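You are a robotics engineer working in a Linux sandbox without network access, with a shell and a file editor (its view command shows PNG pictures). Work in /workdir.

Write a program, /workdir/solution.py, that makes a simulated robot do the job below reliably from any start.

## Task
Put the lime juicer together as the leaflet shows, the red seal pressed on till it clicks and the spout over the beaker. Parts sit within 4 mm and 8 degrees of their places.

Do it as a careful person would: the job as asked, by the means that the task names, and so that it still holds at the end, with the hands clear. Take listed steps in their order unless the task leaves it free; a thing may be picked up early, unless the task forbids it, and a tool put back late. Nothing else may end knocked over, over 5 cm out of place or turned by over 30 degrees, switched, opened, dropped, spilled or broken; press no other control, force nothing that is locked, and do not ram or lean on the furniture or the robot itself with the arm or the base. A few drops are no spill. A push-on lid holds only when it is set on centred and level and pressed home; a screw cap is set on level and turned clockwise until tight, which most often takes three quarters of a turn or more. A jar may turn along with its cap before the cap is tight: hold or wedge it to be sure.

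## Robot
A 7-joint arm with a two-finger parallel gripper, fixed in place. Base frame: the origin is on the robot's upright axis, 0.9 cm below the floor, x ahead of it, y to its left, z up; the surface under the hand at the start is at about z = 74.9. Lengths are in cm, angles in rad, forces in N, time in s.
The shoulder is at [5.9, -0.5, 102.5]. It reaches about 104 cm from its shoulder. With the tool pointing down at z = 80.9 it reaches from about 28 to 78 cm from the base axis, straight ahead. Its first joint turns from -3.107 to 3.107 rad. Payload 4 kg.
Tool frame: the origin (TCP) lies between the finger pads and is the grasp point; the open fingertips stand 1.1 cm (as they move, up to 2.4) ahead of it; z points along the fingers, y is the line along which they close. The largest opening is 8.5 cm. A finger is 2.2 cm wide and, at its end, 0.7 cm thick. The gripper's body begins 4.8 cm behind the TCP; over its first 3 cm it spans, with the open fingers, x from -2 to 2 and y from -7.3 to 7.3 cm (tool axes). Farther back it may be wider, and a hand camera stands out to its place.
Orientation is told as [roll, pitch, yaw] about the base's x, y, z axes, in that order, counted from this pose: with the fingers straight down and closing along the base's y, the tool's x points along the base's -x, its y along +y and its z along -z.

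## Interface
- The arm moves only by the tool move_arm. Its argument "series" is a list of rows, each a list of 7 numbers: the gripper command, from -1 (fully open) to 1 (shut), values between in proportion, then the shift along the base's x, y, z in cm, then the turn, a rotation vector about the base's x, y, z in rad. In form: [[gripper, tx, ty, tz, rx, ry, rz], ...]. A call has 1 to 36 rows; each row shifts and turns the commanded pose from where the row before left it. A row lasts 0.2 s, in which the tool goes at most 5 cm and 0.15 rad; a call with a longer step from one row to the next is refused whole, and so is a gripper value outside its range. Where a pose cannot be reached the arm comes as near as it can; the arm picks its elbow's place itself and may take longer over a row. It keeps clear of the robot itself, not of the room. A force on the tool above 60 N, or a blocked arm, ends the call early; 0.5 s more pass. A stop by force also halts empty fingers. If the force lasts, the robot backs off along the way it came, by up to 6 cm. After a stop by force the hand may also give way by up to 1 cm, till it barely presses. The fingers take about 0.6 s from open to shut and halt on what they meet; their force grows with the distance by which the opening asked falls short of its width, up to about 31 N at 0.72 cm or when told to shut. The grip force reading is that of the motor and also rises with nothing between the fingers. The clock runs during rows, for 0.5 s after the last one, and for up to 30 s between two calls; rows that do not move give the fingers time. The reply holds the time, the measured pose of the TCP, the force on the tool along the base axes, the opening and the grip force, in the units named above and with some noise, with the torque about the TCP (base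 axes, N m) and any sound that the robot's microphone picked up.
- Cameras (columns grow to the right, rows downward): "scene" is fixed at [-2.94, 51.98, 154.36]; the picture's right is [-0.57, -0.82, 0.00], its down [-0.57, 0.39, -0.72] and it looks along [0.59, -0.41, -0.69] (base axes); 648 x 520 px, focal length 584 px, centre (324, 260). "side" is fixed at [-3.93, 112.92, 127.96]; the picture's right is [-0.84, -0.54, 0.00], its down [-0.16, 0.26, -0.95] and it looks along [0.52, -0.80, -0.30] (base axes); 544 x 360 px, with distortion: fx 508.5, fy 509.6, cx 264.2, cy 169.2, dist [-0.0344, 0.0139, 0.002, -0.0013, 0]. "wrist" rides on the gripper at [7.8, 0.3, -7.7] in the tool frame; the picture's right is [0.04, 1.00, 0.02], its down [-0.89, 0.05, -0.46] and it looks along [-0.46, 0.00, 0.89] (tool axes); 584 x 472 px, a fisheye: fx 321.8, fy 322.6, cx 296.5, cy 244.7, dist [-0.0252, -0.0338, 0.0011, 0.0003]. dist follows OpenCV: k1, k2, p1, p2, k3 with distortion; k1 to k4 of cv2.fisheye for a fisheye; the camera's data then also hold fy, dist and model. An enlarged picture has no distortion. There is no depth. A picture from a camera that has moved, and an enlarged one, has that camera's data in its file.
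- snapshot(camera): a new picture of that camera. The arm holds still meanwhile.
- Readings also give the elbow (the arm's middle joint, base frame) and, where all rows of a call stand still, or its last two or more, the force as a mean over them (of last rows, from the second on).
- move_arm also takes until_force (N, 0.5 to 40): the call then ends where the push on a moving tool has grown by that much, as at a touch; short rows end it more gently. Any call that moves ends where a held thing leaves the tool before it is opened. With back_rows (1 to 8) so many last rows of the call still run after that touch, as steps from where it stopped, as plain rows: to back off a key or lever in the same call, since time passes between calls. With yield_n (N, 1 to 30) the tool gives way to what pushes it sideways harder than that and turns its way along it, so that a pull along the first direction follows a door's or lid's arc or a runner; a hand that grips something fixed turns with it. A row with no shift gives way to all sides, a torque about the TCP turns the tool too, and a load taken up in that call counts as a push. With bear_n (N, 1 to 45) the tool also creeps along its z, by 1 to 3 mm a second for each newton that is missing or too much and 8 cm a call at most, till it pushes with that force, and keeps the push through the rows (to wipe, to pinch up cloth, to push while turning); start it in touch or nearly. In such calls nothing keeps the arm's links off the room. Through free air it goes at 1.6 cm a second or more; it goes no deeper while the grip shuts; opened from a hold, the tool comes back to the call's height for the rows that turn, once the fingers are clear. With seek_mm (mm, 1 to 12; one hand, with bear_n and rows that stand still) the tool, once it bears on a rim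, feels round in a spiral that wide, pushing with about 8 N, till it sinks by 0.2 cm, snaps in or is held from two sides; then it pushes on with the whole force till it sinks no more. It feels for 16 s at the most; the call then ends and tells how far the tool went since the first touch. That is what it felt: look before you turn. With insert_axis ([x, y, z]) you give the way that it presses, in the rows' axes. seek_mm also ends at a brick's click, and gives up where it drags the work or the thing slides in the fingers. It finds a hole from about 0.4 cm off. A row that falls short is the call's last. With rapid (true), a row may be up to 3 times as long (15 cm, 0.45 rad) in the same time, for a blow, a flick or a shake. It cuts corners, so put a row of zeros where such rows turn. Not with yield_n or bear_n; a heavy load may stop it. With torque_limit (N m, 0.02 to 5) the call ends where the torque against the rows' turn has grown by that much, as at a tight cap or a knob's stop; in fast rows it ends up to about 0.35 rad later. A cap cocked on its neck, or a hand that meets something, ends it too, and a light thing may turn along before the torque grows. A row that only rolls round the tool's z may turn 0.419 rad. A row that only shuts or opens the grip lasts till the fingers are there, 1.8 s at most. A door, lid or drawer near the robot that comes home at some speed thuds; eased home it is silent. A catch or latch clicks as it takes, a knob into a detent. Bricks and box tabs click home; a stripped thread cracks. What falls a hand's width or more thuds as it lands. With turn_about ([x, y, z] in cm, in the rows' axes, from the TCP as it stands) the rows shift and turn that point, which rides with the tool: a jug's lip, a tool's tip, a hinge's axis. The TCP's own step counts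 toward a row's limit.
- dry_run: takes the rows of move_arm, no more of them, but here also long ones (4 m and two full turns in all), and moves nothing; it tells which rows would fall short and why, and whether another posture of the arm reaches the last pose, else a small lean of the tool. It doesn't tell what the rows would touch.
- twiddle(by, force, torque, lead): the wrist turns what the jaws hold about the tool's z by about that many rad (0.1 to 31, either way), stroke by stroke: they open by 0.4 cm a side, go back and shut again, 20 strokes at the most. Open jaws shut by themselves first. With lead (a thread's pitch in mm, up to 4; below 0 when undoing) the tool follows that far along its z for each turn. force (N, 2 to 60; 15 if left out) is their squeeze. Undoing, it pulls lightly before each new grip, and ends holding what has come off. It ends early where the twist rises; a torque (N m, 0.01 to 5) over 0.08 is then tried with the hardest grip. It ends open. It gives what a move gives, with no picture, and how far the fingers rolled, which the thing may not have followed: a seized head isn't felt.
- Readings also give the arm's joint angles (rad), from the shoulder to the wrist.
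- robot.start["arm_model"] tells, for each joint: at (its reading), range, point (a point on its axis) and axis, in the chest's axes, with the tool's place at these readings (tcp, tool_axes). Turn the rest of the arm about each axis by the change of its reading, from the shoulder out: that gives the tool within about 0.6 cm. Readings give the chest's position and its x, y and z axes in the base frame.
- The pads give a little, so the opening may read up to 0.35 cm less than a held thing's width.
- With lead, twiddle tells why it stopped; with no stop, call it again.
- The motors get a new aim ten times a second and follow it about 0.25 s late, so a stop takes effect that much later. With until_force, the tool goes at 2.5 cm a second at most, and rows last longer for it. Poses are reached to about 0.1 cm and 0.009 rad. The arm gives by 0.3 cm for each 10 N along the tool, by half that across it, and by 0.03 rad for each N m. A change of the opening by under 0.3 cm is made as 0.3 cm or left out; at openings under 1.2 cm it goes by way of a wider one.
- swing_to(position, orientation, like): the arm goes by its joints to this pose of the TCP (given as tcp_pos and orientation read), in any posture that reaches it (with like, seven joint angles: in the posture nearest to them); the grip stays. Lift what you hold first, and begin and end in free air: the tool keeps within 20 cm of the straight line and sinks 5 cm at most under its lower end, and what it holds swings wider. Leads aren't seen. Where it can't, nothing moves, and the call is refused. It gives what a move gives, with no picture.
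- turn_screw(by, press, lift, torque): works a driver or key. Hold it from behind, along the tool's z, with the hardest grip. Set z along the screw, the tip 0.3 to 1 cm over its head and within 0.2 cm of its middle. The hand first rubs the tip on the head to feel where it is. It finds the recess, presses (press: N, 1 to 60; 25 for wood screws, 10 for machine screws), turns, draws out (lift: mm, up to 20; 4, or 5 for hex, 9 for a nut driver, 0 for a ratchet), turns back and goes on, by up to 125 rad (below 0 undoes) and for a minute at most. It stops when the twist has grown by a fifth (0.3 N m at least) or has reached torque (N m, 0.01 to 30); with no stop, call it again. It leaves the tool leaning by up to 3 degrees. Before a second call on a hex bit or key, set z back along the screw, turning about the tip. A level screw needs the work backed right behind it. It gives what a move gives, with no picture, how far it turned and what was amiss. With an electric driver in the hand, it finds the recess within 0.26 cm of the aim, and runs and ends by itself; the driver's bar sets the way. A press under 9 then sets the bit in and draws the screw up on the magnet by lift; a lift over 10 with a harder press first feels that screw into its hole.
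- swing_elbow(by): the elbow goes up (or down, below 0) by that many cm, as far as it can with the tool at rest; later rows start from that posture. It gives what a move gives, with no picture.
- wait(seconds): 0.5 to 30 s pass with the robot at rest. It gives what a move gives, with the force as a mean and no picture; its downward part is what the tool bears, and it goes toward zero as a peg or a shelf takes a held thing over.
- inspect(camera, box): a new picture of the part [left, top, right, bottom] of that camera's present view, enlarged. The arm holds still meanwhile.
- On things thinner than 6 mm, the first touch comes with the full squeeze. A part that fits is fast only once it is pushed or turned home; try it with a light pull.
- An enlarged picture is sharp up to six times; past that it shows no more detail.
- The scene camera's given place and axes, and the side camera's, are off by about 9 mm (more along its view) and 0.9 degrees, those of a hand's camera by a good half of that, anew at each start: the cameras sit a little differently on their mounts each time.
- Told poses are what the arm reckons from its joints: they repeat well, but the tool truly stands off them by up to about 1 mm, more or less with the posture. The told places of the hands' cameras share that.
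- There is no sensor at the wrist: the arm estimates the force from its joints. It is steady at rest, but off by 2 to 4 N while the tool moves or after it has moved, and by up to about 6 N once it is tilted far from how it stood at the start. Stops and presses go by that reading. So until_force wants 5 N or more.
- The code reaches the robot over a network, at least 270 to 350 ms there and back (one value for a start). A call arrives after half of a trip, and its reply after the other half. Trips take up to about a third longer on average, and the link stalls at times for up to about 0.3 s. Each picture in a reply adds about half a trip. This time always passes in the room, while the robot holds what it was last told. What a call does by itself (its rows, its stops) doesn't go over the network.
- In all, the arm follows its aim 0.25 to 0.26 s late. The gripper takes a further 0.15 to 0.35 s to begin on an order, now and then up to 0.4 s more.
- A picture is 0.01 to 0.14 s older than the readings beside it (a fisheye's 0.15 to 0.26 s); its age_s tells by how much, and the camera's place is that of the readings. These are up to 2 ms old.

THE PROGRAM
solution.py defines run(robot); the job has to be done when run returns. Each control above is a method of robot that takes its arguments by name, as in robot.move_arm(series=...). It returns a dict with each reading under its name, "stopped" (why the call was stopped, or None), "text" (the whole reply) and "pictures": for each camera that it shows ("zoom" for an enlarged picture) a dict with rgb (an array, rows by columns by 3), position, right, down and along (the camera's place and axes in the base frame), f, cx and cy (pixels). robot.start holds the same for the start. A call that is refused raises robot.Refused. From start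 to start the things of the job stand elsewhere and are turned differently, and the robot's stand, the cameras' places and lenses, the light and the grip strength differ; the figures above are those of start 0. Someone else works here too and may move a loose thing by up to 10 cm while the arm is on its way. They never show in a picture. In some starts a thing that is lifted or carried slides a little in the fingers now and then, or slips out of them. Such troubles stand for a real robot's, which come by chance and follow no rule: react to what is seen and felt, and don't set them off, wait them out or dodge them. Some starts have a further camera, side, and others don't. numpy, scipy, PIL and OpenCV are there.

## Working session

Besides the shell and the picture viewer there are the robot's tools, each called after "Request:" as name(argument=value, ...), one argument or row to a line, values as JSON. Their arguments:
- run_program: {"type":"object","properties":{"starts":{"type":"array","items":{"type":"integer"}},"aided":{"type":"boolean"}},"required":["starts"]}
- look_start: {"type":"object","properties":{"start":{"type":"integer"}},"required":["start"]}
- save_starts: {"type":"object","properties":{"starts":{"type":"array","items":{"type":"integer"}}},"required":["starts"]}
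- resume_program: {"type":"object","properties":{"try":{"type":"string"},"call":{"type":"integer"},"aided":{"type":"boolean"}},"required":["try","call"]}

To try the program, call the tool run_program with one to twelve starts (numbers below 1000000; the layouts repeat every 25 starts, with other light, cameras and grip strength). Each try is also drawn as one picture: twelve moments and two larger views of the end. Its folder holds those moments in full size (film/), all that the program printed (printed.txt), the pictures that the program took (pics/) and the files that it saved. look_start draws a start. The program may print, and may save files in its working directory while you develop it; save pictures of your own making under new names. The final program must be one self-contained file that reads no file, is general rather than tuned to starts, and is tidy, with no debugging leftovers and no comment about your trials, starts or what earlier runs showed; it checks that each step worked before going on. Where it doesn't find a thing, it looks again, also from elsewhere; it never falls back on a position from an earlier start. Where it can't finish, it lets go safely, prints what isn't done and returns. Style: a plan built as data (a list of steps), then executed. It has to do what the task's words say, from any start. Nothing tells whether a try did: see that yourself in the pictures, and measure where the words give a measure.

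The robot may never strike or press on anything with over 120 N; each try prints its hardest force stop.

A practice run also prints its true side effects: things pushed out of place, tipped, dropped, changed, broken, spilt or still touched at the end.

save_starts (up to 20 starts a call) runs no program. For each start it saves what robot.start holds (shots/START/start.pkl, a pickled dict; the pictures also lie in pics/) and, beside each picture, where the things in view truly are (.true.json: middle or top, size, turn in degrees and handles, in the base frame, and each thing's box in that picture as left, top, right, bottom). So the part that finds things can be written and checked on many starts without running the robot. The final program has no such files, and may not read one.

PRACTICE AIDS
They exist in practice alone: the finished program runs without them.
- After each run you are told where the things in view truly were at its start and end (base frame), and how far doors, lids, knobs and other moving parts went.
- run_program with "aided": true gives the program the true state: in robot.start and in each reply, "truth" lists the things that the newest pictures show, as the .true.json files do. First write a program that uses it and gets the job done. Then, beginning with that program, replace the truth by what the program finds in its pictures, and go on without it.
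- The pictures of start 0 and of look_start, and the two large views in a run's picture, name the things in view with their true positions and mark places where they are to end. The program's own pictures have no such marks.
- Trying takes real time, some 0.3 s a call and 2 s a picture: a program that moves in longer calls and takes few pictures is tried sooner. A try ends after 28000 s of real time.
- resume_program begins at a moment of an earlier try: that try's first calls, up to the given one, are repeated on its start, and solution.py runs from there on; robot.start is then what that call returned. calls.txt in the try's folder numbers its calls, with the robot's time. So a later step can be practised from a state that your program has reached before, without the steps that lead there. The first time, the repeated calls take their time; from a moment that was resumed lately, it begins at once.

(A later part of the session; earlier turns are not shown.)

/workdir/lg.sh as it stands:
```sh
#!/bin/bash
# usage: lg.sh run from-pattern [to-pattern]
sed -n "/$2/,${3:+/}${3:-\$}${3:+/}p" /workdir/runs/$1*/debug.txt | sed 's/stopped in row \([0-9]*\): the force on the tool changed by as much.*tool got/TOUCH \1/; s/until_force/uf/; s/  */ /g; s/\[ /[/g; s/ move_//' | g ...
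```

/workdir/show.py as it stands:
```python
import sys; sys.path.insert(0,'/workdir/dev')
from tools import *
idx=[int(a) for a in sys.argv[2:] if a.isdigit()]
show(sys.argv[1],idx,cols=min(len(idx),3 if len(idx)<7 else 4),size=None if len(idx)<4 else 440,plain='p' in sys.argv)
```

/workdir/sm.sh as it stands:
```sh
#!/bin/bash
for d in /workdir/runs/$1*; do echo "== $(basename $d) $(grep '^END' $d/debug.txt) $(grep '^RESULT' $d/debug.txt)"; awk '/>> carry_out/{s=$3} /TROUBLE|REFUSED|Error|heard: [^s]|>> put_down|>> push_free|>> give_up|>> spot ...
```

Request:
run_program(
  starts=[104,105,117,111,112,114,115,116,118,119,120,121],
  aided=true,
)

```text
start 104: the program ran to its end; ended at 549 s after 283 calls; force stops 0; side effects: none; picture: runs/019_start104/film.png
truly, at the start (base frame, cm): juicer base middle [64.9, -19.3, 82.7], turned -90.0 degrees; juice beaker middle [46.3, -19.1, 78.7], turned -113.0 degrees; juice bowl middle [68.6, -47.7, 76.5], turned 65.0 degrees; pulp sieve middle [48.6, -41.0, 76.0], turned 172.0 degrees; drive coupling middle [51.5, -23.8, 76.0], turned -39.0 degrees; reamer cone middle [80.4, -29.7, 76.7], turned 85.0 degrees; splash guard middle [71.6, 3.6, 76.9], turned 7.0 degrees; juicer lid middle [64.2, 26.0, 76.2], turned 115.0 degrees; shaft seal middle [55.5, -0.2, 74.9], turned 85.0 degrees
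truly, at the end (base frame, cm): juicer base middle [64.9, -19.3, 82.7], turned -90.0 degrees; juice beaker middle [65.0, -25.8, 79.7], turned -173.0 degrees; juice bowl middle [64.9, -17.4, 88.5], turned -90.0 degrees; pulp sieve middle [65.0, -15.8, 90.6], turned -140.0 degrees; drive coupling middle [64.9, -15.7, 90.1], turned 30.0 degrees; reamer cone middle [65.0, -15.6, 92.0], turned 90.0 degrees; splash guard middle [65.0, -15.7, 93.4], turned -25.0 degrees; juicer lid middle [65.0, -15.7, 97.0], turned 70.0 degrees; shaft seal middle [64.9, -15.7, 88.1], turned 69.0 degrees
All parts are on, but the last look failed: no place from which to see the beaker

start 105: the program ran to its end; ended at 647 s after 330 calls; force stops 0; side effects: none; picture: runs/019_start105/film.png
truly, at the start (base frame, cm): juicer base middle [68.1, -17.4, 81.7], turned -58.0 degrees; juice beaker middle [39.6, -25.1, 77.8], turned -95.0 degrees; juice bowl middle [67.1, -39.2, 75.8], turned 47.0 degrees; pulp sieve middle [68.0, 5.6, 75.2], turned -177.0 degrees; drive coupling middle [48.1, -19.1, 75.3], turned -78.0 degrees; reamer cone middle [38.3, -13.7, 75.9], turned 95.0 degrees; splash guard middle [43.1, -35.5, 76.1], turned 66.0 degrees; juicer lid middle [50.6, 12.1, 75.4], turned 169.0 degrees; shaft seal middle [58.3, -0.5, 74.2], turned -44.0 degrees
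truly, at the end (base frame, cm): juicer base middle [68.1, -17.4, 81.7], turned -58.0 degrees; juice beaker middle [71.4, -22.8, 78.8], turned -154.0 degrees; juice bowl middle [67.3, -15.9, 87.2], turned -58.0 degrees; pulp sieve middle [66.3, -14.6, 89.1], turned 154.0 degrees; drive coupling middle [66.3, -14.6, 88.7], turned -58.0 degrees; reamer cone middle [66.3, -14.6, 90.5], turned 62.0 degrees; splash guard middle [66.3, -14.6, 91.8], turned 83.0 degrees; juicer lid middle [66.3, -14.6, 95.2], turned 141.0 degrees; shaft seal middle [66.3, -14.5, 86.8], turned -177.0 degrees
beaker: the beaker is not where it was
seal: the seal has slipped out of the fingers
All parts are on, but the last look failed: no place from which to see the beaker

start 117: the program ran to its end; ended at 653 s after 290 calls; force stops 0; side effects: none; picture: runs/019_start117/film.png
truly, at the start (base frame, cm): juicer base middle [76.3, 0.6, 82.1], turned -81.0 degrees; juice beaker middle [43.7, 14.3, 78.3], turned -146.0 degrees; juice bowl middle [62.7, 37.2, 76.2], turned 91.0 degrees; pulp sieve middle [44.5, 29.6, 75.7], turned -108.0 degrees; drive coupling middle [64.3, -11.8, 75.8], turned -123.0 degrees; reamer cone middle [47.4, 6.7, 76.4], turned -169.0 degrees; splash guard middle [54.2, -3.3, 76.6], turned 151.0 degrees; juicer lid middle [62.3, -31.6, 75.9], turned 84.0 degrees; shaft seal middle [40.6, 7.7, 74.7], turned -68.0 degrees
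truly, at the end (base frame, cm): juicer base middle [76.3, 0.6, 82.1], turned -81.0 degrees; juice beaker middle [77.3, -5.6, 79.2], turned -154.0 degrees; juice bowl middle [76.0, 2.3, 87.6], turned -82.0 degrees; pulp sieve middle [44.7, 29.7, 75.7], turned -110.0 degrees; drive coupling middle [64.3, -11.8, 75.8], turned -123.0 degrees; reamer cone middle [47.4, 6.7, 76.4], turned -169.0 degrees; splash guard middle [54.2, -3.3, 76.6], turned 151.0 degrees; juicer lid middle [62.3, -31.6, 75.9], turned 84.0 degrees; shaft seal middle [75.8, 4.0, 87.2], turned 1.0 degrees; leaflet middle [93.5, 32.9, 86.5], turned -85.0 degrees
bowl: the bowl has slipped out of the fingers
sieve: the sieve has slipped out of the fingers
sieve: the fingers missed the sieve
sieve: the sieve is not where it was
sieve: the fingers missed the sieve
sieve: the sieve is not where it was
sieve: the sieve is not where it was
Not done: sieve, coupling, cone, guard, lid

start 111: the program ran to its end; ended at 670 s after 334 calls; force stops 0; side effects: none; picture: runs/019_start111/film.png
truly, at the start (base frame, cm): juicer base middle [56.2, 2.1, 81.9], turned -102.0 degrees; juice beaker middle [44.1, -13.6, 77.8], turned 91.0 degrees; juice bowl middle [60.8, 19.7, 75.7], turned 173.0 degrees; pulp sieve middle [64.3, -29.6, 75.1], turned -38.0 degrees; drive coupling middle [49.2, 18.2, 75.2], turned -121.0 degrees; reamer cone middle [34.2, -10.3, 75.8], turned 37.0 degrees; splash guard middle [37.0, -31.5, 76.1], turned 75.0 degrees; juicer lid middle [38.1, 42.5, 75.3], turned 129.0 degrees; shaft seal middle [55.2, 33.4, 74.0], turned -55.0 degrees
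truly, at the end (base frame, cm): juicer base middle [56.2, 2.1, 81.9], turned -102.0 degrees; juice beaker middle [54.9, -4.3, 78.8], turned 4.0 degrees; juice bowl middle [56.5, 4.0, 87.7], turned -102.0 degrees; pulp sieve middle [56.9, 5.7, 89.8], turned -5.0 degrees; drive coupling middle [56.9, 5.6, 89.3], turned -161.0 degrees; reamer cone middle [56.9, 5.7, 91.2], turned 79.0 degrees; splash guard middle [56.9, 5.7, 92.6], turned 141.0 degrees; juicer lid middle [56.9, 5.7, 96.2], turned 72.0 degrees; shaft seal middle [56.9, 5.6, 87.3], turned -81.0 degrees; leaflet middle [83.9, 15.3, 86.4], turned -93.0 degrees
guard: the guard has slipped out of the fingers
lid: the lid has slipped out of the fingers
All parts are on, but the last look failed: no place from which to see the beaker

start 112: the program ran to its end; ended at 506 s after 271 calls; force stops 0; side effects: none; picture: runs/019_start112/film.png
truly, at the start (base frame, cm): juicer base middle [63.9, 5.3, 81.4], turned -37.0 degrees; juice beaker middle [45.9, -16.9, 77.3], turned -142.0 degrees; juice bowl middle [60.6, 33.0, 75.2], turned -113.0 degrees; pulp sieve middle [42.2, 37.2, 74.6], turned 12.0 degrees; drive coupling middle [49.3, -7.2, 74.7], turned 61.0 degrees; reamer cone middle [41.6, 13.7, 75.3], turned -102.0 degrees; splash guard middle [67.3, -19.4, 75.6], turned 34.0 degrees; juicer lid middle [41.9, -32.4, 74.8], turned 159.0 degrees; shaft seal middle [44.1, 8.6, 73.5], turned -146.0 degrees
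truly, at the end (base frame, cm): juicer base middle [63.9, 5.3, 81.4], turned -37.0 degrees; juice beaker middle [69.1, 1.4, 78.4], turned -149.0 degrees; juice bowl middle [62.4, 6.5, 87.2], turned -36.0 degrees; pulp sieve middle [61.0, 7.5, 89.3], turned -40.0 degrees; drive coupling middle [61.0, 7.5, 88.8], turned 83.0 degrees; reamer cone middle [60.9, 7.4, 90.7], turned -97.0 degrees; splash guard middle [61.0, 7.5, 92.2], turned 58.0 degrees; juicer lid middle [61.0, 7.5, 95.7], turned -148.0 degrees
All parts are on, but the last look failed: no place from which to see the beaker

start 114: the program ran to its end; ended at 781 s after 383 calls; force stops 0; side effects: none; picture: runs/019_start114/film.png
truly, at the start (base frame, cm): juicer base middle [73.2, -6.0, 82.4], turned 123.0 degrees; juice beaker middle [54.5, -13.1, 78.5], turned 145.0 degrees; juice bowl middle [74.6, 20.6, 76.5], turned -54.0 degrees; pulp sieve middle [82.7, -28.2, 75.9], turned -131.0 degrees; drive coupling middle [46.8, -21.1, 76.0], turned -60.0 degrees; reamer cone middle [49.9, -3.8, 76.6], turned 46.0 degrees; splash guard middle [51.6, -36.0, 76.8], turned 70.0 degrees; juicer lid middle [52.9, 36.4, 76.1], turned 172.0 degrees; shaft seal middle [46.3, 1.8, 74.9], turned 23.0 degrees
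truly, at the end (base frame, cm): juicer base middle [73.2, -6.0, 82.4], turned 123.0 degrees; juice beaker middle [69.8, -0.7, 79.5], turned 106.0 degrees; juice bowl middle [74.3, -7.5, 88.0], turned 123.0 degrees; pulp sieve middle [75.1, -9.0, 90.0], turned -99.0 degrees; drive coupling middle [75.1, -9.0, 89.6], turned -117.0 degrees; reamer cone middle [75.1, -8.9, 91.4], turned 123.0 degrees; splash guard middle [75.2, -8.9, 92.8], turned 135.0 degrees; juicer lid middle [48.9, 23.8, 76.1], turned -47.0 degrees; shaft seal middle [75.1, -8.9, 87.6], turned 71.0 degrees
lid: the base is not where it was
lid: the lid has slipped out of the fingers
lid: the base is not where it was
lid: the lid has slipped out of the fingers
lid: the base is not where it was
lid: the lid has slipped out of the fingers
Not done: lid

start 115: the program ran to its end; ended at 516 s after 282 calls; force stops 0; side effects: none; picture: runs/019_start115/film.png
truly, at the start (base frame, cm): juicer base middle [64.6, -11.8, 82.6], turned -88.0 degrees; juice beaker middle [39.8, -27.3, 78.7], turned 110.0 degrees; juice bowl middle [55.5, 13.5, 76.7], turned 45.0 degrees; pulp sieve middle [51.4, -44.3, 76.2], turned 60.0 degrees; drive coupling middle [32.5, -2.0, 76.3], turned 70.0 degrees; reamer cone middle [43.4, -4.9, 76.9], turned -140.0 degrees; splash guard middle [36.3, 13.4, 77.1], turned 10.0 degrees; juicer lid middle [67.2, -38.2, 76.4], turned -66.0 degrees; shaft seal middle [59.1, -0.9, 75.2], turned 66.0 degrees
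truly, at the end (base frame, cm): juicer base middle [64.6, -11.8, 82.6], turned -88.0 degrees; juice beaker middle [64.8, -17.9, 79.7], turned 67.0 degrees; juice bowl middle [64.5, -10.0, 88.0], turned -88.0 degrees; pulp sieve middle [64.5, -8.4, 89.9], turned 106.0 degrees; drive coupling middle [64.5, -8.4, 89.5], turned 92.0 degrees; reamer cone middle [64.5, -8.4, 91.2], turned -88.0 degrees; splash guard middle [64.5, -8.4, 92.6], turned -32.0 degrees; juicer lid middle [64.5, -8.4, 95.9], turned -49.0 degrees; shaft seal middle [64.5, -8.4, 87.6], turned 85.0 degrees
All parts are on, but the last look failed: no place from which to see the beaker

start 116: the program ran to its end; ended at 515 s after 261 calls; force stops 0; side effects: none; picture: runs/019_start116/film.png
truly, at the start (base frame, cm): juicer base middle [45.8, -13.1, 81.6], turned 162.0 degrees; juice beaker middle [41.2, -32.2, 77.8], turned -2.0 degrees; juice bowl middle [59.3, 6.4, 75.7], turned 71.0 degrees; pulp sieve middle [72.3, -36.6, 75.2], turned 109.0 degrees; drive coupling middle [67.2, -7.6, 75.2], turned 105.0 degrees; reamer cone middle [34.7, -24.6, 75.9], turned 143.0 degrees; splash guard middle [40.3, -52.4, 76.1], turned 78.0 degrees; juicer lid middle [39.2, 12.3, 75.4], turned 75.0 degrees; shaft seal middle [32.4, -10.4, 74.1], turned -94.0 degrees
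truly, at the end (base frame, cm): juicer base middle [45.7, -13.1, 81.6], turned 162.0 degrees; juice beaker middle [39.7, -11.2, 78.7], turned 25.0 degrees; juice bowl middle [47.5, -13.7, 87.2], turned 162.0 degrees; pulp sieve middle [49.0, -14.1, 89.2], turned 91.0 degrees; drive coupling middle [49.1, -14.2, 88.7], turned 42.0 degrees; reamer cone middle [49.1, -14.2, 90.5], turned 162.0 degrees; splash guard middle [49.0, -14.2, 91.9], turned 105.0 degrees; juicer lid middle [49.0, -14.2, 95.3], turned 42.0 degrees; shaft seal middle [49.0, -14.2, 86.8], turned 56.0 degrees
All parts are on, but the last look failed: no place from which to see the beaker

start 118: the program ran to its end; ended at 492 s after 271 calls; force stops 0; side effects: none; picture: runs/019_start118/film.png
truly, at the start (base frame, cm): juicer base middle [70.0, -2.1, 81.8], turned 37.0 degrees; juice beaker middle [46.1, -5.1, 77.7], turned -166.0 degrees; juice bowl middle [67.4, 31.6, 75.5], turned 98.0 degrees; pulp sieve middle [72.1, -21.7, 74.9], turned 64.0 degrees; drive coupling middle [75.2, 13.5, 75.0], turned 170.0 degrees; reamer cone middle [47.6, 11.2, 75.6], turned 156.0 degrees; splash guard middle [51.2, 28.9, 75.9], turned 11.0 degrees; juicer lid middle [49.0, -18.0, 75.1], turned -7.0 degrees; shaft seal middle [66.0, 20.2, 73.8], turned 57.0 degrees
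truly, at the end (base frame, cm): juicer base middle [70.1, -2.1, 81.8], turned 37.0 degrees; juice beaker middle [75.5, 1.8, 78.7], turned -159.0 degrees; juice bowl middle [68.6, -3.3, 87.7], turned 37.0 degrees; pulp sieve middle [67.2, -4.4, 89.8], turned 99.0 degrees; drive coupling middle [67.1, -4.3, 89.3], turned 156.0 degrees; reamer cone middle [67.2, -4.3, 91.2], turned 156.0 degrees; splash guard middle [67.2, -4.4, 92.7], turned -28.0 degrees; juicer lid middle [67.2, -4.5, 96.3], turned 14.0 degrees; shaft seal middle [67.1, -4.3, 87.2], turned -26.0 degrees
All parts are on, but the last look failed: no place from which to see the beaker

start 119: the program ran to its end; ended at 575 s after 298 calls; force stops 0; side effects: none; picture: runs/019_start119/film.png
truly, at the start (base frame, cm): juicer base middle [68.1, -8.8, 82.1], turned 108.0 degrees; juice beaker middle [38.0, -12.5, 78.2], turned 176.0 degrees; juice bowl middle [69.3, -30.6, 76.1], turned 17.0 degrees; pulp sieve middle [58.8, 17.8, 75.6], turned 8.0 degrees; drive coupling middle [36.3, 4.7, 75.6], turned -145.0 degrees; reamer cone middle [42.2, -2.9, 76.3], turned 79.0 degrees; splash guard middle [42.1, 25.8, 76.5], turned 104.0 degrees; juicer lid middle [44.4, -35.9, 75.8], turned -86.0 degrees; shaft seal middle [50.8, -9.6, 74.5], turned 122.0 degrees
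truly, at the end (base frame, cm): juicer base middle [68.1, -8.8, 82.1], turned 108.0 degrees; juice beaker middle [66.2, -2.8, 79.2], turned -76.0 degrees; juice bowl middle [68.7, -10.4, 87.8], turned 108.0 degrees; pulp sieve middle [69.3, -12.0, 89.7], turned -49.0 degrees; drive coupling middle [69.2, -12.1, 89.3], turned -132.0 degrees; reamer cone middle [69.2, -12.1, 91.1], turned 108.0 degrees; splash guard middle [69.3, -12.0, 92.5], turned 30.0 degrees; juicer lid middle [69.2, -12.1, 96.0], turned -52.0 degrees; shaft seal middle [69.2, -12.1, 87.3], turned 143.0 degrees
coupling: the coupling is not where it was
All parts are on, but the last look failed: no place from which to see the beaker

start 120: the program ran to its end; ended at 608 s after 332 calls; force stops 0; side effects: none; picture: runs/019_start120/film.png
truly, at the start (base frame, cm): juicer base middle [60.2, -11.1, 82.1], turned -176.0 degrees; juice beaker middle [65.0, -41.1, 78.3], turned 75.0 degrees; juice bowl middle [56.6, -59.7, 76.3], turned -154.0 degrees; pulp sieve middle [47.0, 19.7, 75.8], turned -7.0 degrees; drive coupling middle [46.0, -22.7, 75.8], turned -175.0 degrees; reamer cone middle [53.0, -36.7, 76.5], turned -29.0 degrees; splash guard middle [68.7, -28.1, 76.7], turned 71.0 degrees; juicer lid middle [66.8, 11.8, 76.0], turned -80.0 degrees; shaft seal middle [42.4, 0.4, 74.8], turned -53.0 degrees
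truly, at the end (base frame, cm): juicer base middle [60.2, -11.1, 82.1], turned -176.0 degrees; juice beaker middle [54.1, -11.6, 79.2], turned 109.0 degrees; juice bowl middle [62.0, -11.0, 87.5], turned -176.0 degrees; pulp sieve middle [63.5, -10.9, 89.4], turned -48.0 degrees; drive coupling middle [63.6, -10.8, 89.0], turned -176.0 degrees; reamer cone middle [63.6, -10.8, 90.7], turned 5.0 degrees; splash guard middle [63.6, -10.9, 92.0], turned 105.0 degrees; juicer lid middle [63.6, -10.9, 95.3], turned -106.0 degrees; shaft seal middle [63.6, -10.9, 87.1], turned -56.0 degrees
seal: the seal does not go in
All parts are on, but the last look failed: no place from which to see the beaker

start 121: the program ran to its end; ended at 678 s after 348 calls; force stops 0; side effects: none; picture: runs/019_start121/film.png
truly, at the start (base frame, cm): juicer base middle [71.8, -4.0, 81.3], turned 35.0 degrees; juice beaker middle [62.7, -24.8, 77.3], turned 123.0 degrees; juice bowl middle [58.9, -42.8, 75.2], turned -80.0 degrees; pulp sieve middle [74.3, 18.2, 74.7], turned 84.0 degrees; drive coupling middle [48.3, -16.9, 74.7], turned -67.0 degrees; reamer cone middle [52.1, 7.8, 75.4], turned 17.0 degrees; splash guard middle [80.2, -28.8, 75.6], turned 44.0 degrees; juicer lid middle [55.1, 24.5, 74.9], turned 157.0 degrees; shaft seal middle [45.4, 5.5, 73.6], turned 8.0 degrees
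truly, at the end (base frame, cm): juicer base middle [71.8, -4.0, 81.3], turned 35.0 degrees; juice beaker middle [77.1, -0.3, 78.3], turned -171.0 degrees; juice bowl middle [70.3, -5.1, 87.1], turned 35.0 degrees; pulp sieve middle [68.9, -6.1, 89.1], turned 29.0 degrees; drive coupling middle [68.9, -6.1, 88.6], turned -25.0 degrees; reamer cone middle [69.0, -6.0, 90.5], turned 35.0 degrees; splash guard middle [68.9, -6.1, 91.9], turned 78.0 degrees; juicer lid middle [68.9, -6.1, 95.4], turned 117.0 degrees; shaft seal middle [68.9, -6.1, 86.6], turned -18.0 degrees
bowl: the bowl does not go in
cone: the cone is not where it was
All parts are on, but the last look failed: no place from which to see the beaker
```

```bash
cd /workdir; ./sm.sh 019 | grep -v "no place from" | cut -c1-170
```

```text
== 019_start104 END cpu 47 RESULT beak 0.14/+0.00/0/0 seal 0.00/-0.00/0/0 bowl 0.00/+0.00/0/0 siev 0.14/+0.05/0/0 coup 0.00/+0.00/0/0 cone 0.14/+0.00/0/0 guar 0.10/+0.00/
   bowl:>> put_down bowl cpu 27
   bowl:>> best_rest tool [ 67.7  -43.81  77.71] [-0.52  0.3   0.  ] tilt 0.00
   lid:>> give_up lid cpu 47
== 019_start105 END cpu 77 RESULT beak 0.09/-0.05/0/0 seal 0.04/-0.07/0/0 bowl 0.19/-0.02/0/0 siev 0.13/-0.05/0/0 coup 0.13/-0.02/0/0 cone 0.13/-0.06/0/0 guar 0.13/-0.11/
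   beaker:!! TROUBLE the beaker is not where it was
   beaker:>> spots [[0.0, -0.2, 1.2], [2.8, 1.3, 10.4], [-1.2, -5.7, 10.4]]
   beaker:>> fit_any_way views [17, 18] from [ 45.12 -23.12  79.05] m 0.71/0.68 middle [ 45.08 -22.92  77.83] tilt 0 | truth [45.1, -22.9, 77.8] tilt 0
   beaker:>> examine middle [ 45.07 -22.89  77.86] tilt 0 | truth [45.1, -22.9, 77.8] tilt 0
   seal: heard: thud stopped in row 6: the held thing left the tool; the commanded pose is now the measured one
   seal:!! TROUBLE the seal has slipped out of the fingers
   seal:>> spots [[-0.1, -0.1, -0.0], [2.2, 0.4, 13.2], [4.9, -5.1, 13.2]]
   seal:>> fit_any_way views [38, 39] from [43.62 -1.12 74.97] m 0.61/0.58 middle [43.71 -1.07 75.01] tilt 90 | truth [43.7, -1.0, 75.0] tilt 90
   seal:>> examine middle [43.71 -1.07 75.01] tilt 90 | truth [43.7, -1.0, 75.0] tilt 90
   seal:>> put_down seal cpu 52
   seal:>> best_rest tool [57.55 -2.39 76.37] [-1.31  0.85  0.  ] tilt 0.02
   seal:>> fit_any_way views [43, 44] from [57.99 -4.03 74.84] m 0.75/0.74 middle [57.99 -4.05 74.26] tilt 0 | truth [57.9, -4.0, 74.2] tilt 0
   seal:>> examine middle [57.98 -4.05 74.25] tilt 0 | truth [57.9, -4.0, 74.2] tilt 0
   lid:>> give_up lid cpu 77
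== 019_start111 END cpu 73 RESULT beak 0.13/-0.00/0/0 seal 0.05/-0.06/0/0 bowl 0.10/-0.06/0/0 siev 0.09/-0.02/0/0 coup 0.05/-0.07/0/0 cone 0.09/-0.07/0/0 guar 0.09/-0.08/
   guard:!! TROUBLE the guard has slipped out of the fingers
   guard:>> spots [[-0.3, 0.1, 0.7], [21.0, 36.4, 15.8], [27.0, 23.6, -1.3]]
   guard:>> fit_any_way views [81, 82] from [ 36.12 -31.88  76.77] m 0.66/0.66 middle [ 36.39 -31.93  76.  ] tilt 0 | truth [36.4, -32.0, 76.1] tilt 0
   guard:>> examine middle [ 36.38 -31.93  76.03] tilt 0 | truth [36.4, -32.0, 76.1] tilt 0
   lid:!! TROUBLE the lid has slipped out of the fingers
   lid:>> spots [[24.7, -72.0, -0.5], [0.5, -1.0, 1.5], [3.7, -61.5, 18.3]]
   lid:>> fit_any_way views [101, 102] from [ 63.12 -29.62  74.76] m 0.07/0.10 middle [ 63.09 -29.67  74.92] tilt 20 | truth [38.4, 42.4, 75.3] tilt 0
   lid:>> examine None
   lid:>> fit_any_way views [103, 104] from [38.35 42.61 75.32] m 0.81/0.81 middle [38.37 42.49 75.27] tilt 0 | truth [38.4, 42.4, 75.3] tilt 0
   lid:>> examine middle [38.36 42.5  75.32] tilt 0 | truth [38.4, 42.4, 75.3] tilt 0
   lid:>> give_up lid cpu 73
== 019_start112 END cpu 45 RESULT beak 0.15/-0.00/0/0 seal 0.04/-0.06/0/0 bowl 0.03/-0.06/0/0 siev 0.04/-0.02/0/0 coup 0.04/-0.07/0/0 cone 0.14/-0.07/0/0 guar 0.04/+0.02/
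   lid:>> give_up lid cpu 45
== 019_start114 END cpu 77 RESULT beak 0.07/+0.03/0/0 seal 0.04/+0.04/0/0 bowl 0.11/+0.00/0/0 siev 0.06/+0.04/0/0 coup 0.06/-0.03/0/0 cone 0.04/+0.01/0/0 guar 0.10/+0.06/
   bowl:>> put_down bowl cpu 28
   bowl:>> best_rest tool [55.83 13.99 77.58] [0.26 0.15 0.  ] tilt 0.00
   lid:!! TROUBLE the base is not where it was
   lid:>> put_down lid cpu 48
   lid:>> best_rest tool [51.55 24.12 78.85] [-0.26  0.3   0.  ] tilt 0.00
   lid:!! TROUBLE the lid has slipped out of the fingers
   lid:>> spots [[0.0, -0.4, 1.5], [-4.5, 4.1, 17.6], [-2.2, -10.2, 17.6]]
   lid:>> fit_any_way views [101, 102] from [51.12 23.88 77.56] m 0.85/0.83 middle [51.08 24.38 76.13] tilt 0 | truth [51.1, 24.3, 76.1] tilt 0
   lid:>> examine middle [51.08 24.38 76.16] tilt 0 | truth [51.1, 24.3, 76.1] tilt 0
   lid:!! TROUBLE the base is not where it was
   lid:>> put_down lid cpu 62
   lid:>> best_rest tool [51.6  24.08 78.9 ] [-0.26  0.3   0.  ] tilt 0.01
   lid:!! TROUBLE the lid has slipped out of the fingers
   lid:>> spots [[0.3, -0.2, 1.5], [-4.7, 4.1, 17.6], [-2.2, -9.9, 17.6]]
   lid:>> fit_any_way views [118, 119] from [51.38 23.62 77.56] m 0.84/0.82 middle [51.12 23.88 76.13] tilt 0 | truth [51.1, 23.8, 76.1] tilt 0
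   lid:>> examine middle [51.11 23.88 76.16] tilt 0 | truth [51.1, 23.8, 76.1] tilt 0
   lid:!! TROUBLE the base is not where it was
   lid:>> put_down lid cpu 77
   lid:>> best_rest tool [51.57 24.09 78.87] [-0.26  0.3   0.  ] tilt 0.00
   lid: heard: thud stopped in row 21: the held thing left the tool; the commanded pose is now the measured one
   lid:!! TROUBLE the lid has slipped out of the fingers
   lid:>> give_up lid cpu 77
== 019_start115 END cpu 44 RESULT beak 0.11/-0.04/0/0 seal 0.05/+0.03/0/0 bowl 0.06/-0.05/0/0 siev 0.05/+0.06/0/0 coup 0.05/-0.02/0/0 cone 0.05/-0.04/0/0 guar 0.05/-0.07/
   sieve: blocked 0.4129773397929313
   lid:>> give_up lid cpu 44
== 019_start116 END cpu 44 RESULT beak 0.05/+0.04/0/0 seal 0.04/-0.03/0/0 bowl 0.05/+0.02/0/0 siev 0.07/+0.08/0/0 coup 0.12/+0.01/0/0 cone 0.12/-0.04/0/0 guar 0.04/+0.01/
   lid:>> give_up lid cpu 44
== 019_start117 END cpu 124 RESULT beak 0.03/+0.05/0/0 seal 0.05/+0.10/0/0 bowl 0.07/+0.03/0/0 siev 40.35/-13.78/0/0 coup 19.49/-13.35/0/17 cone 28.50/-14.49/0/-28 guar 2
   beaker:>> put_down beaker cpu 21
   beaker:>> best_rest tool [58.05 12.   81.53] [0.26 0.   0.  ] tilt 0.00
   bowl: heard: thud stopped in row 6: the held thing left the tool; the commanded pose is now the measured one
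   bowl:!! TROUBLE the bowl has slipped out of the fingers
   bowl:>> spots [[0.8, -0.7, 1.1], [35.3, -94.4, 3.2], [-26.0, -36.7, 12.3]]
   bowl:>> fit_any_way views [42, 43] from [63.88 36.62 77.25] m 0.67/0.64 middle [63.1  35.72 76.09] tilt 1 | truth [63.1, 37.3, 76.2] tilt 0
   bowl:>> examine middle [63.1  35.74 76.2 ] tilt 0 | truth [63.1, 37.3, 76.2] tilt 0
   sieve:!! TROUBLE the sieve has slipped out of the fingers
   sieve:>> spots [[31.4, -26.8, 12.7], [34.2, -34.8, 3.7], [1.2, -0.1, -0.3]]
   sieve:>> fit_any_way views [62, 63] from [76.12  2.88 88.45] m 0.50/0.49 middle [75.77  4.09 89.  ] tilt 8 | truth [44.7, 29.7, 75.7] tilt 0
   sieve:>> examine middle [75.77  4.09 89.  ] tilt 8 | truth [44.7, 29.7, 75.7] tilt 0
   sieve:!! TROUBLE the fingers missed the sieve
   sieve:!! TROUBLE the sieve is not where it was
   sieve:>> spots [[31.4, -26.8, 12.7], [34.4, -34.8, 3.7], [1.2, -0.1, -0.3]]
   sieve:>> fit_any_way views [79, 80] from [76.12  2.88 88.45] m 0.49/0.48 middle [75.75  4.05 89.03] tilt 8 | truth [44.7, 29.7, 75.7] tilt 0
   sieve:>> examine middle [75.75  4.05 89.03] tilt 8 | truth [44.7, 29.7, 75.7] tilt 0
   sieve:!! TROUBLE the fingers missed the sieve
   sieve:!! TROUBLE the sieve is not where it was
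   sieve:>> spots [[31.7, -26.8, 12.7], [41.9, 29.3, 12.7], [34.2, -35.1, 3.7]]
   sieve:>> fit_any_way views [96, 97] from [76.38  2.88 88.45] m 0.49/0.47 middle [75.83  3.84 89.03] tilt 3 | truth [44.7, 29.7, 75.7] tilt 0
   sieve:>> examine middle [75.83  3.84 89.03] tilt 3 | truth [44.7, 29.7, 75.7] tilt 0
   sieve:!! TROUBLE the sieve is not where it was
   sieve:>> give_up sieve cpu 124
== 019_start118 END cpu 45 RESULT beak 0.14/+0.08/0/0 seal 0.05/+0.05/0/0 bowl 0.06/+0.07/0/0 siev 0.09/+0.07/0/0 coup 0.05/+0.03/0/-1 cone 0.06/+0.01/0/-1 guar 0.09/-0.0
   lid:>> give_up lid cpu 45
== 019_start119 END cpu 55 RESULT beak 0.12/+0.03/0/0 seal 0.03/-0.02/0/0 bowl 0.16/-0.05/0/0 siev 0.17/-0.03/0/0 coup 0.03/+0.01/0/0 cone 0.03/-0.06/0/0 guar 0.17/-0.02/
   coupling:!! TROUBLE the coupling is not where it was
   coupling:>> spots [[0.2, -0.0, 1.7], [2.0, -0.8, 14.3], [16.0, -32.5, -0.3]]
   coupling:>> fit_any_way views [58, 59] from [44.62  3.38 77.25] m 0.77/0.73 middle [44.45  3.47 75.68] tilt 0 | truth [44.4, 3.4, 75.6] tilt 0
   coupling:>> examine middle [44.44  3.45 75.71] tilt 0 | truth [44.4, 3.4, 75.6] tilt 0
   lid:>> give_up lid cpu 55
== 019_start120 END cpu 55 RESULT beak 0.07/-0.03/0/0 seal 0.07/-0.05/0/0 bowl 0.03/-0.03/0/0 siev 0.05/-0.00/0/0 coup 0.09/+0.02/0/0 cone 0.09/+0.00/0/0 guar 0.07/-0.01/
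   seal: blocked 1.7705365464671843
   seal: blocked 2.6056115706816456
   seal: blocked 2.1087311518388248
   seal: blocked 3.021831955381643
   seal: blocked 3.1088148116551224
   seal:!! TROUBLE the seal does not go in
   seal:>> put_down seal cpu 33
   seal:>> best_rest tool [55.65  7.92 76.97] [0.26 0.   0.  ] tilt 0.01
   lid:>> give_up lid cpu 55
== 019_start121 END cpu 76 RESULT beak 0.04/+0.01/0/0 seal 0.06/+0.09/0/0 bowl 0.04/+0.07/0/0 siev 0.06/+0.16/0/0 coup 0.06/+0.10/0/0 cone 0.11/+0.02/0/0 guar 0.06/+0.04/
   bowl: blocked 0.9693431668139993
   bowl: blocked 1.1812928748477276
   bowl: blocked 1.1678900749516572
   bowl: blocked 1.2559965960053603
   bowl: blocked 1.235266605726494
   bowl:!! TROUBLE the bowl does not go in
   bowl:>> put_down bowl cpu 41
   bowl:>> best_rest tool [ 56.1  -30.05  76.18] [-0.52 -0.05  0.  ] tilt 0.01
   cone:!! TROUBLE the cone is not where it was
   cone:>> spots [[0.1, 0.1, -1.0], [1.8, -3.6, 13.7], [5.6, 2.9, 13.7]]
   cone:>> fit_any_way views [88, 89] from [43.88 11.12 74.37] m 0.59/0.58 middle [43.74 10.99 75.34] tilt 0 | truth [43.8, 11.0, 75.4] tilt 0
   cone:>> examine middle [43.74 10.99 75.37] tilt 0 | truth [43.8, 11.0, 75.4] tilt 0
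   lid:>> give_up lid cpu 76
```

```bash
cd /workdir && W=210 ./lg.sh 019_start114 'carry_out lid' 'has slipped' | head -48 | grep -v ">> find"
```

```text
>> carry_out lid cpu 44
>> fetch lid cpu 44
 #256 19 t 489.0 [52.63 36.01 87.95] F [-0.1 -0.4 -0. ] w 8.53 0.0 q3 -0.311
FIT lid locate<fetch views [86] m 0.89/0.89 n 128 d [0. -0.01 0. ] rot [0. 0. 0.] | vs truth [0.01 0.04 0.07]
>> best_grasp cost 1.57 Grip(width=2.6, low=1.8, high=3.4, offset=0.0, cost=0.0, heading=1.5707963267948966, past=inf, soft=0.0) lean 0.30 pick [0.42 5.76 4.5 ] place [0.41 2.36 4.5 ]
>> pick lid cpu 44
 #258 3 t 491.2 [52.68 36.09 84.23] F [-0.3 0.5 0.1] w 8.53 0.0 q3 -0.305
FIT lid locate<pick views [86, 87] m 0.83/0.83 n 255 d [0.01 -0.01 -0.01] rot [0. 0. 0.] | vs truth [0.02 0.03 0.06]
 #260 6 t 494.4 [52.69 36.09 84.23] F [-1. 0. 0.8] w 4.53 0.1 q3 -0.305
 #261 3 {'uf': 9} t 496.5 [52.71 36.06 81.19] F [0.6 1.1 2.3] w 4.53 0.0 q3 -0.291
 #262 3 {'uf': 9} t 498.2 [52.69 36.03 79.14] F [-0.6 1. 0.7] w 4.53 0.0 q3 -0.279
FIT lid locate<pick views [88] m 0.73/0.74 n 98 d [-0. -0.03 0. ] rot [0. 0. 0.] | vs truth [0.02 0. 0.06]
 #264 2 t 500.1 [52.73 36.02 78.79] F [-1.6 0.6 0.9] w 4.53 0.0 q3 -0.279
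 #265 6 t 502.8 [52.73 36.02 78.82] F [-1.6 0.8 1.4] w 2.48 66.8 q3 -0.279
 #266 2 t 504.0 [52.73 36.03 78.82] F [-1.6 0.8 1.6] w 2.48 66.9 q3 -0.279
 #267 2 {'uf': 9} t 505.4 [52.69 35.97 80.34] F [0.3 1.6 0.3] w 2.48 66.6 q3 -0.286
>> insert lid cpu 44
 #268 27 t 511.6 [74.76 -8.8 102.48] F [-0. -0.2 0.6] w 2.48 66.7 q3 0.038
FIT lid measure_held<sight<insert views [89] m 0.72/0.74 n 70 d [0.03 -0.04 -0.01] rot [-0.1 0.2 -0. ] | vs truth [0.02 0.09 0.05]
FIT base locate<sight views [90] m 0.00/0.00 n 0 d [0. 0. 0.] rot [0. 0. 0.] | vs truth [0.05 0.05 0.1 ] yaw 0.3
!! TROUBLE the base is not where it was
>> recover lid cpu 45
 #271 3 t 514.3 [74.78 -8.78 105.1 ] F [-1.7 0.5 2.8] w 2.48 66.6 q3 0.04
>> survey lid cpu 45
 #272 22 t 519.5 [40.88 -35.81 113.96] F [-0.3 0.5 0.6] w 2.48 66.5 q3 0.23
 #274 12 t 523.3 [59.59 -19.52 113.98] F [-0.1 1. 1. ] w 2.48 66.9 q3 0.037
 #276 12 t 527.0 [46. 0.01 114.02] F [-0.5 0.6 1.6] w 2.48 67.0 q3 -0.122
 #278 14 t 531.1 [59.5 19.54 113.97] F [0.1 0.7 0.5] w 2.48 66.9 q3 -0.281
 #280 12 t 534.8 [38.18 29.94 114.02] F [-0.6 0.7 0.8] w 2.48 66.5 q3 -0.454
 #281 swing 0 t 537.0 [38.2 29.94 114.01] F [0. 1. 0.2] w 2.48 66.8 q3 -0.454
FIT base survey views [95, 94, 93, 92, 91] m 0.60/0.57 n 3914 d [0.05 0.06 0. ] rot [0. 0. -0.8] | vs truth [0.1 0.11 0.1 ] yaw -0.5
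>> put_down lid cpu 48
>> best_rest tool [51.55 24.12 78.85] [-0.26 0.3 0. ] tilt 0.00
 #283 23 t 546.4 [51.51 24.1 86.34] F [-0.4 0. 0.4] w 2.48 66.7 q3 -0.173
 #284 14 {'uf': 8} t 549.0 [51.55 24.13 81.68] F [0.8 0. 0.3] w 0.0 48.8 q3 -0.112 stopped in row 10: the held thing left the tool; the commanded pose is now the measured one
!! TROUBLE the lid has slipped out of the fingers
>> carry_out lid cpu 58
>> fetch lid cpu 58
 #302 6 t 595.8 [50.99 23.82 88.07] F [0.2 2.2 -0.4] w 8.47 0.0 q3 -0.689
 #304 swing 0 t 599.1 [50.98 23.8 88.12] F [1.4 0.3 -0.4] w 8.47 0.1 q3 0.007
FIT lid locate<fetch views [103] m 0.87/0.87 n 127 d [0.01 -0. 0. ] rot [0. 0. -0.] | vs truth [-0.01 0.08 0.07]
>> best_grasp cost 1.61 Grip(width=2.6, low=1.8, high=3.4, offset=0.0, cost=0.0, heading=1.5707963267948966, past=inf, soft=0.0) lean 0.30 pick [0.45 4.19 4.5 ] place [0.41 2.36 4.5 ]
>> pick lid cpu 59
 #305 4 t 601.1 [50.92 23.93 84.32] F [-0.3 0.2 -0.2] w 8.47 0.1 q3 -0.03
FIT lid locate<pick views [103, 104] m 0.81/0.79 n 255 d [-0.02 0.01 -0.01] rot [0. 0. 0.] | vs truth [-0.03 0.09 0.06]
 #307 6 t 604.3 [50.93 23.94 84.34] F [-0.5 0.3 -0.2] w 4.47 0.1 q3 -0.03
 #308 4 {'uf': 9} t 606.4 [50.97 23.94 81.21] F [0.8 0.9 0.7] w 4.47 0.0 q3 -0.063
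```

```bash
cd /workdir && python show.py 019_start114 89 90 95; grep -B2 "has slipped" runs/019_start11[147]/debug.txt | cut -c14-230 | sed 's/  */ /g; s/debug.txt//'; echo; for p in lid guard; do for d in runs/019*; do sed -n "/>> insert $p/,/>> release/p" $d/debug.txt | grep "FIT base" | sed 's/.* m \([0-9.]*\)\/[0-9.]* n \([0-9]*\).*/\1:\2/' | tr '\n' ' '; echo -n "| "; done; echo; done
```

```text
t111/->> insert guard cpu 39
t111/- #224 move_ 25 t 434.4 [ 31.96 -34.35 88.31] F [ 0.6 -1.3 -0.5] w 0.0 19.8 q3 0.164 stopped in row 4: the held thing left the tool; the commanded pose is now the measured one
t111/:!! TROUBLE the guard has slipped out of the fingers

t111/- #281 move_ 2 t 552.7 [37.96 42.56 77.74] F [ 0.6 -0.3 1.4] w 2.59 26.7 q3 -0.309
t111/- #282 move_ 2 {'until_force': 9} t 554.9 [38.03 42.61 79.46] F [ 0.3 -0.3 0.7] w 0.0 21.1 q3 -0.318 stopped in row 2: the held thing left the tool; the commanded pose is now the measured one
t111/:!! TROUBLE the lid has slipped out of the fingers

t114/- #283 move_ 23 t 546.4 [51.51 24.1 86.34] F [-0.4 0. 0.4] w 2.48 66.7 q3 -0.173
t114/- #284 move_ 14 {'until_force': 8} t 549.0 [51.55 24.13 81.68] F [0.8 0. 0.3] w 0.0 48.8 q3 -0.112 stopped in row 10: the held thing left the tool; the commanded pose is now the measured one
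t114/:!! TROUBLE the lid has slipped out of the fingers

t114/- #331 move_ 21 t 658.3 [51.61 23.98 86.43] F [-0.1 1.1 -0.7] w 2.48 66.7 q3 0.171
t114/- #332 move_ 14 {'until_force': 8} t 662.1 [51.6 24.13 80.43] F [-2.7 -0.2 5.5] w 0.0 56.6 q3 0.195 stopped in row 14: the force on the tool changed by as much as was asked; the commanded pose now li
t114/:!! TROUBLE the lid has slipped out of the fingers

t114/->> best_rest tool [51.57 24.09 78.87] [-0.26 0.3 0. ] tilt 0.00
t114/- #380 move_ 23 t 772.4 [51.55 24.03 89.07] F [ 0.2 -0.3 0.3] w 0.0 51.8 q3 0.15 heard: thud stopped in row 21: the held thing left the tool; the commanded pose is now the measured one
t114/:!! TROUBLE the lid has slipped out of the fingers

t117/->> insert bowl cpu 29
t117/- #122 move_ 32 t 256.0 [62.81 35.35 95.37] F [-0.1 0.8 0.8] w 0.0 50.1 q3 -0.529 heard: thud stopped in row 6: the held thing left the tool; the commanded pose is now the measured one
t117/:!! TROUBLE the bowl has slipped out of the fingers

t117/- #178 move_ 2 t 391.5 [46.83 25.03 78.83] F [-1.1 0.4 0.2] w 0.36 66.6 q3 -0.281
t117/- #179 move_ 2 {'until_force': 9} t 393.0 [46.84 25.05 80.41] F [ 0.7 1.2 -0.6] w 0.0 30.2 q3 -0.304
t117/:!! TROUBLE the sieve has slipped out of the fingers

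0.68:449 0.70:397 | 0.63:663 0.63:625 | 0.71:532 0.71:482 | 0.66:679 0.67:635 | 0.00:0 0.60:3914 0.59:4279 0.00:0 0.61:3921 0.60:4262 0.00:0 0.59:3942 | 0.63:422 0.65:407 | 0.75:356 0.76:331 | | 0.66:630 0.66:557 | 0.85:228 0.88:182 | 0.69:405 0.70:365 | 0.65:674 0.64:618 | 
0.54:947 0.54:908 | 0.61:870 0.60:832 | 0.73:3095 0.60:967 0.60:927 | 0.54:932 0.53:897 | 0.54:933 0.54:880 | 0.49:953 0.50:922 | 0.52:741 0.54:652 | | 0.58:903 0.60:880 | 0.58:701 0.58:636 | 0.60:735 0.59:649 | 0.56:866 0.56:822 | 
```

View /tmp/a.png

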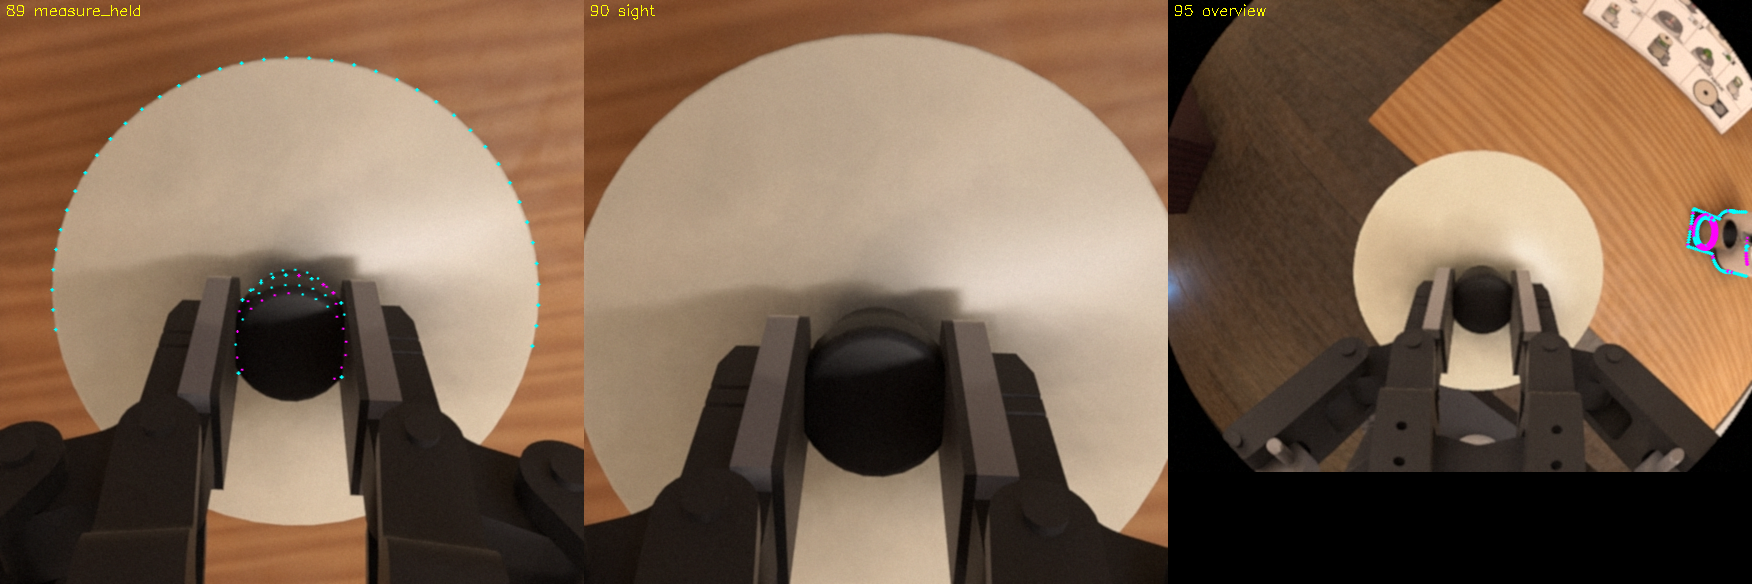

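```bash
cd /workdir && W=170 ./lg.sh 019_start120 'pick seal' 'does not go' | grep -v "FIT base" | sed -n '8,42p' | sed 's/<sight<insert//'
```

```text
 #62 2 t 131.6 [42.47 0.48 77. ] F [2.4 0.9 0.9] w 4.4 0.2 q3 0.243
 #63 6 t 134.0 [42.48 0.48 76.99] F [2.6 0.8 1.2] w 2.37 7.7 q3 0.243
 #64 2 t 135.2 [42.48 0.48 76.99] F [2.6 0.9 1.2] w 2.37 7.7 q3 0.243
 #65 2 {'uf': 9} t 136.6 [42.53 0.38 78.52] F [2.6 0.2 -1.3] w 2.37 7.8 q3 0.267
>> insert seal cpu 23
 #66 17 t 140.9 [63.61 -10.91 95.33] F [2.9 1.6 -0.5] w 2.37 7.3 q3 0.436
FIT seal measure_held views [24] m 0.67/0.70 n 66 d [0.09 0.01 0.12] rot [0.2 1.2 -0. ] | vs truth [0.06 -0.01 0.21]
 #69 1 {'uf': 9} t 143.2 [63.49 -10.82 95.27] F [2. 1.9 -0.7] w 2.37 7.2 q3 0.436
 #70 2 {'uf': 9} t 144.7 [63.42 -10.84 93.5 ] F [2.4 0. 0.5] w 2.37 7.5 q3 0.429
FIT seal measure_held views [26] m 0.72/0.74 n 66 d [0.01 -0. 0.02] rot [0. -0. 0.] | vs truth [0.14 -0.09 0.23]
 #73 2 t 147.2 [63.43 -10.9 93. ] F [1.8 -0.1 1.1] w 2.37 7.5 q3 0.428
 #74 28 {'uf': 6} t 151.3 [63.53 -10.84 90.88] F [5.8 -1.1 -0.1] w 2.41 9.0 q3 0.419 TOUCH 16
>> lower 1.7705365464671843
 #75 7 t 153.6 [63.36 -10.88 93.63] F [3. -0.1 -2.3] w 2.37 7.9 q3 0.424
FIT seal measure_held views [28] m 0.66/0.68 n 67 d [0.17 -0.02 0.02] rot [0.5 1. -0. ] | vs truth [0.17 -0.05 0.32]
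 #78 2 t 156.0 [63.18 -10.78 93.11] F [2.9 1.4 -1.1] w 2.37 8.7 q3 0.428
 #79 2 t 157.3 [63.18 -10.78 93.08] F [2.9 1.1 -1.2] w 2.37 7.7 q3 0.428
 #80 2 t 158.5 [63.19 -10.79 93. ] F [2.7 1.3 -1.6] w 2.37 8.0 q3 0.428
 #81 29 {'uf': 6} t 161.6 [63.32 -10.85 91.67] F [4.4 0.6 -0.7] w 2.37 8.4 q3 0.421 TOUCH 12
>> lower 2.6056115706816456
 #82 5 t 163.4 [63.07 -10.83 93.58] F [2.8 0.7 -2.3] w 2.37 8.0 q3 0.424
FIT seal measure_held views [30] m 0.68/0.70 n 67 d [0.02 -0. -0. ] rot [0.2 -0.8 0. ] | vs truth [0.14 -0.09 0.37]
 #85 2 t 165.9 [63.26 -10.79 93. ] F [2.5 1. -2.4] w 2.37 7.8 q3 0.421
 #86 2 t 167.1 [63.26 -10.77 93.02] F [2.4 1.1 -2.5] w 2.37 7.9 q3 0.421
 #87 2 t 168.3 [63.25 -10.74 93.03] F [3.2 0.6 -2.1] w 2.37 8.2 q3 0.424
 #88 29 {'uf': 6} t 171.9 [63.34 -10.76 91.17] F [3. -1.3 1.1] w 2.37 8.2 q3 0.415 TOUCH 14
>> lower 2.1087311518388248
 #89 6 t 173.9 [63.27 -10.79 93.53] F [1.6 0.4 -1.3] w 2.37 8.2 q3 0.419
FIT seal measure_held views [32] m 0.70/0.72 n 67 d [0.03 -0. -0.01] rot [0.3 1.1 0. ] | vs truth [0.14 -0.05 0.32]
 #92 2 t 176.4 [62.99 -10.65 93.02] F [3. 0.8 -1.4] w 2.37 8.6 q3 0.417
 #93 2 t 177.6 [63.06 -10.67 93.03] F [2.6 1.1 -1.7] w 2.37 8.4 q3 0.417
 #94 29 {'uf': 6} t 180.5 [63.2 -10.77 92.1 ] F [4.2 -1.6 -1.1] w 2.33 8.1 q3 0.41 TOUCH 10
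>> lower 3.021831955381643
 #95 4 t 182.1 [63.02 -10.57 93.5 ] F [2.9 -0.1 -1.4] w 2.33 7.5 q3 0.415
FIT seal measure_held views [34] m 0.72/0.74 n 64 d [0.02 -0. -0.01] rot [-0.4 -2.9 0. ] | vs truth [0.22 -0.08 0.42]
```

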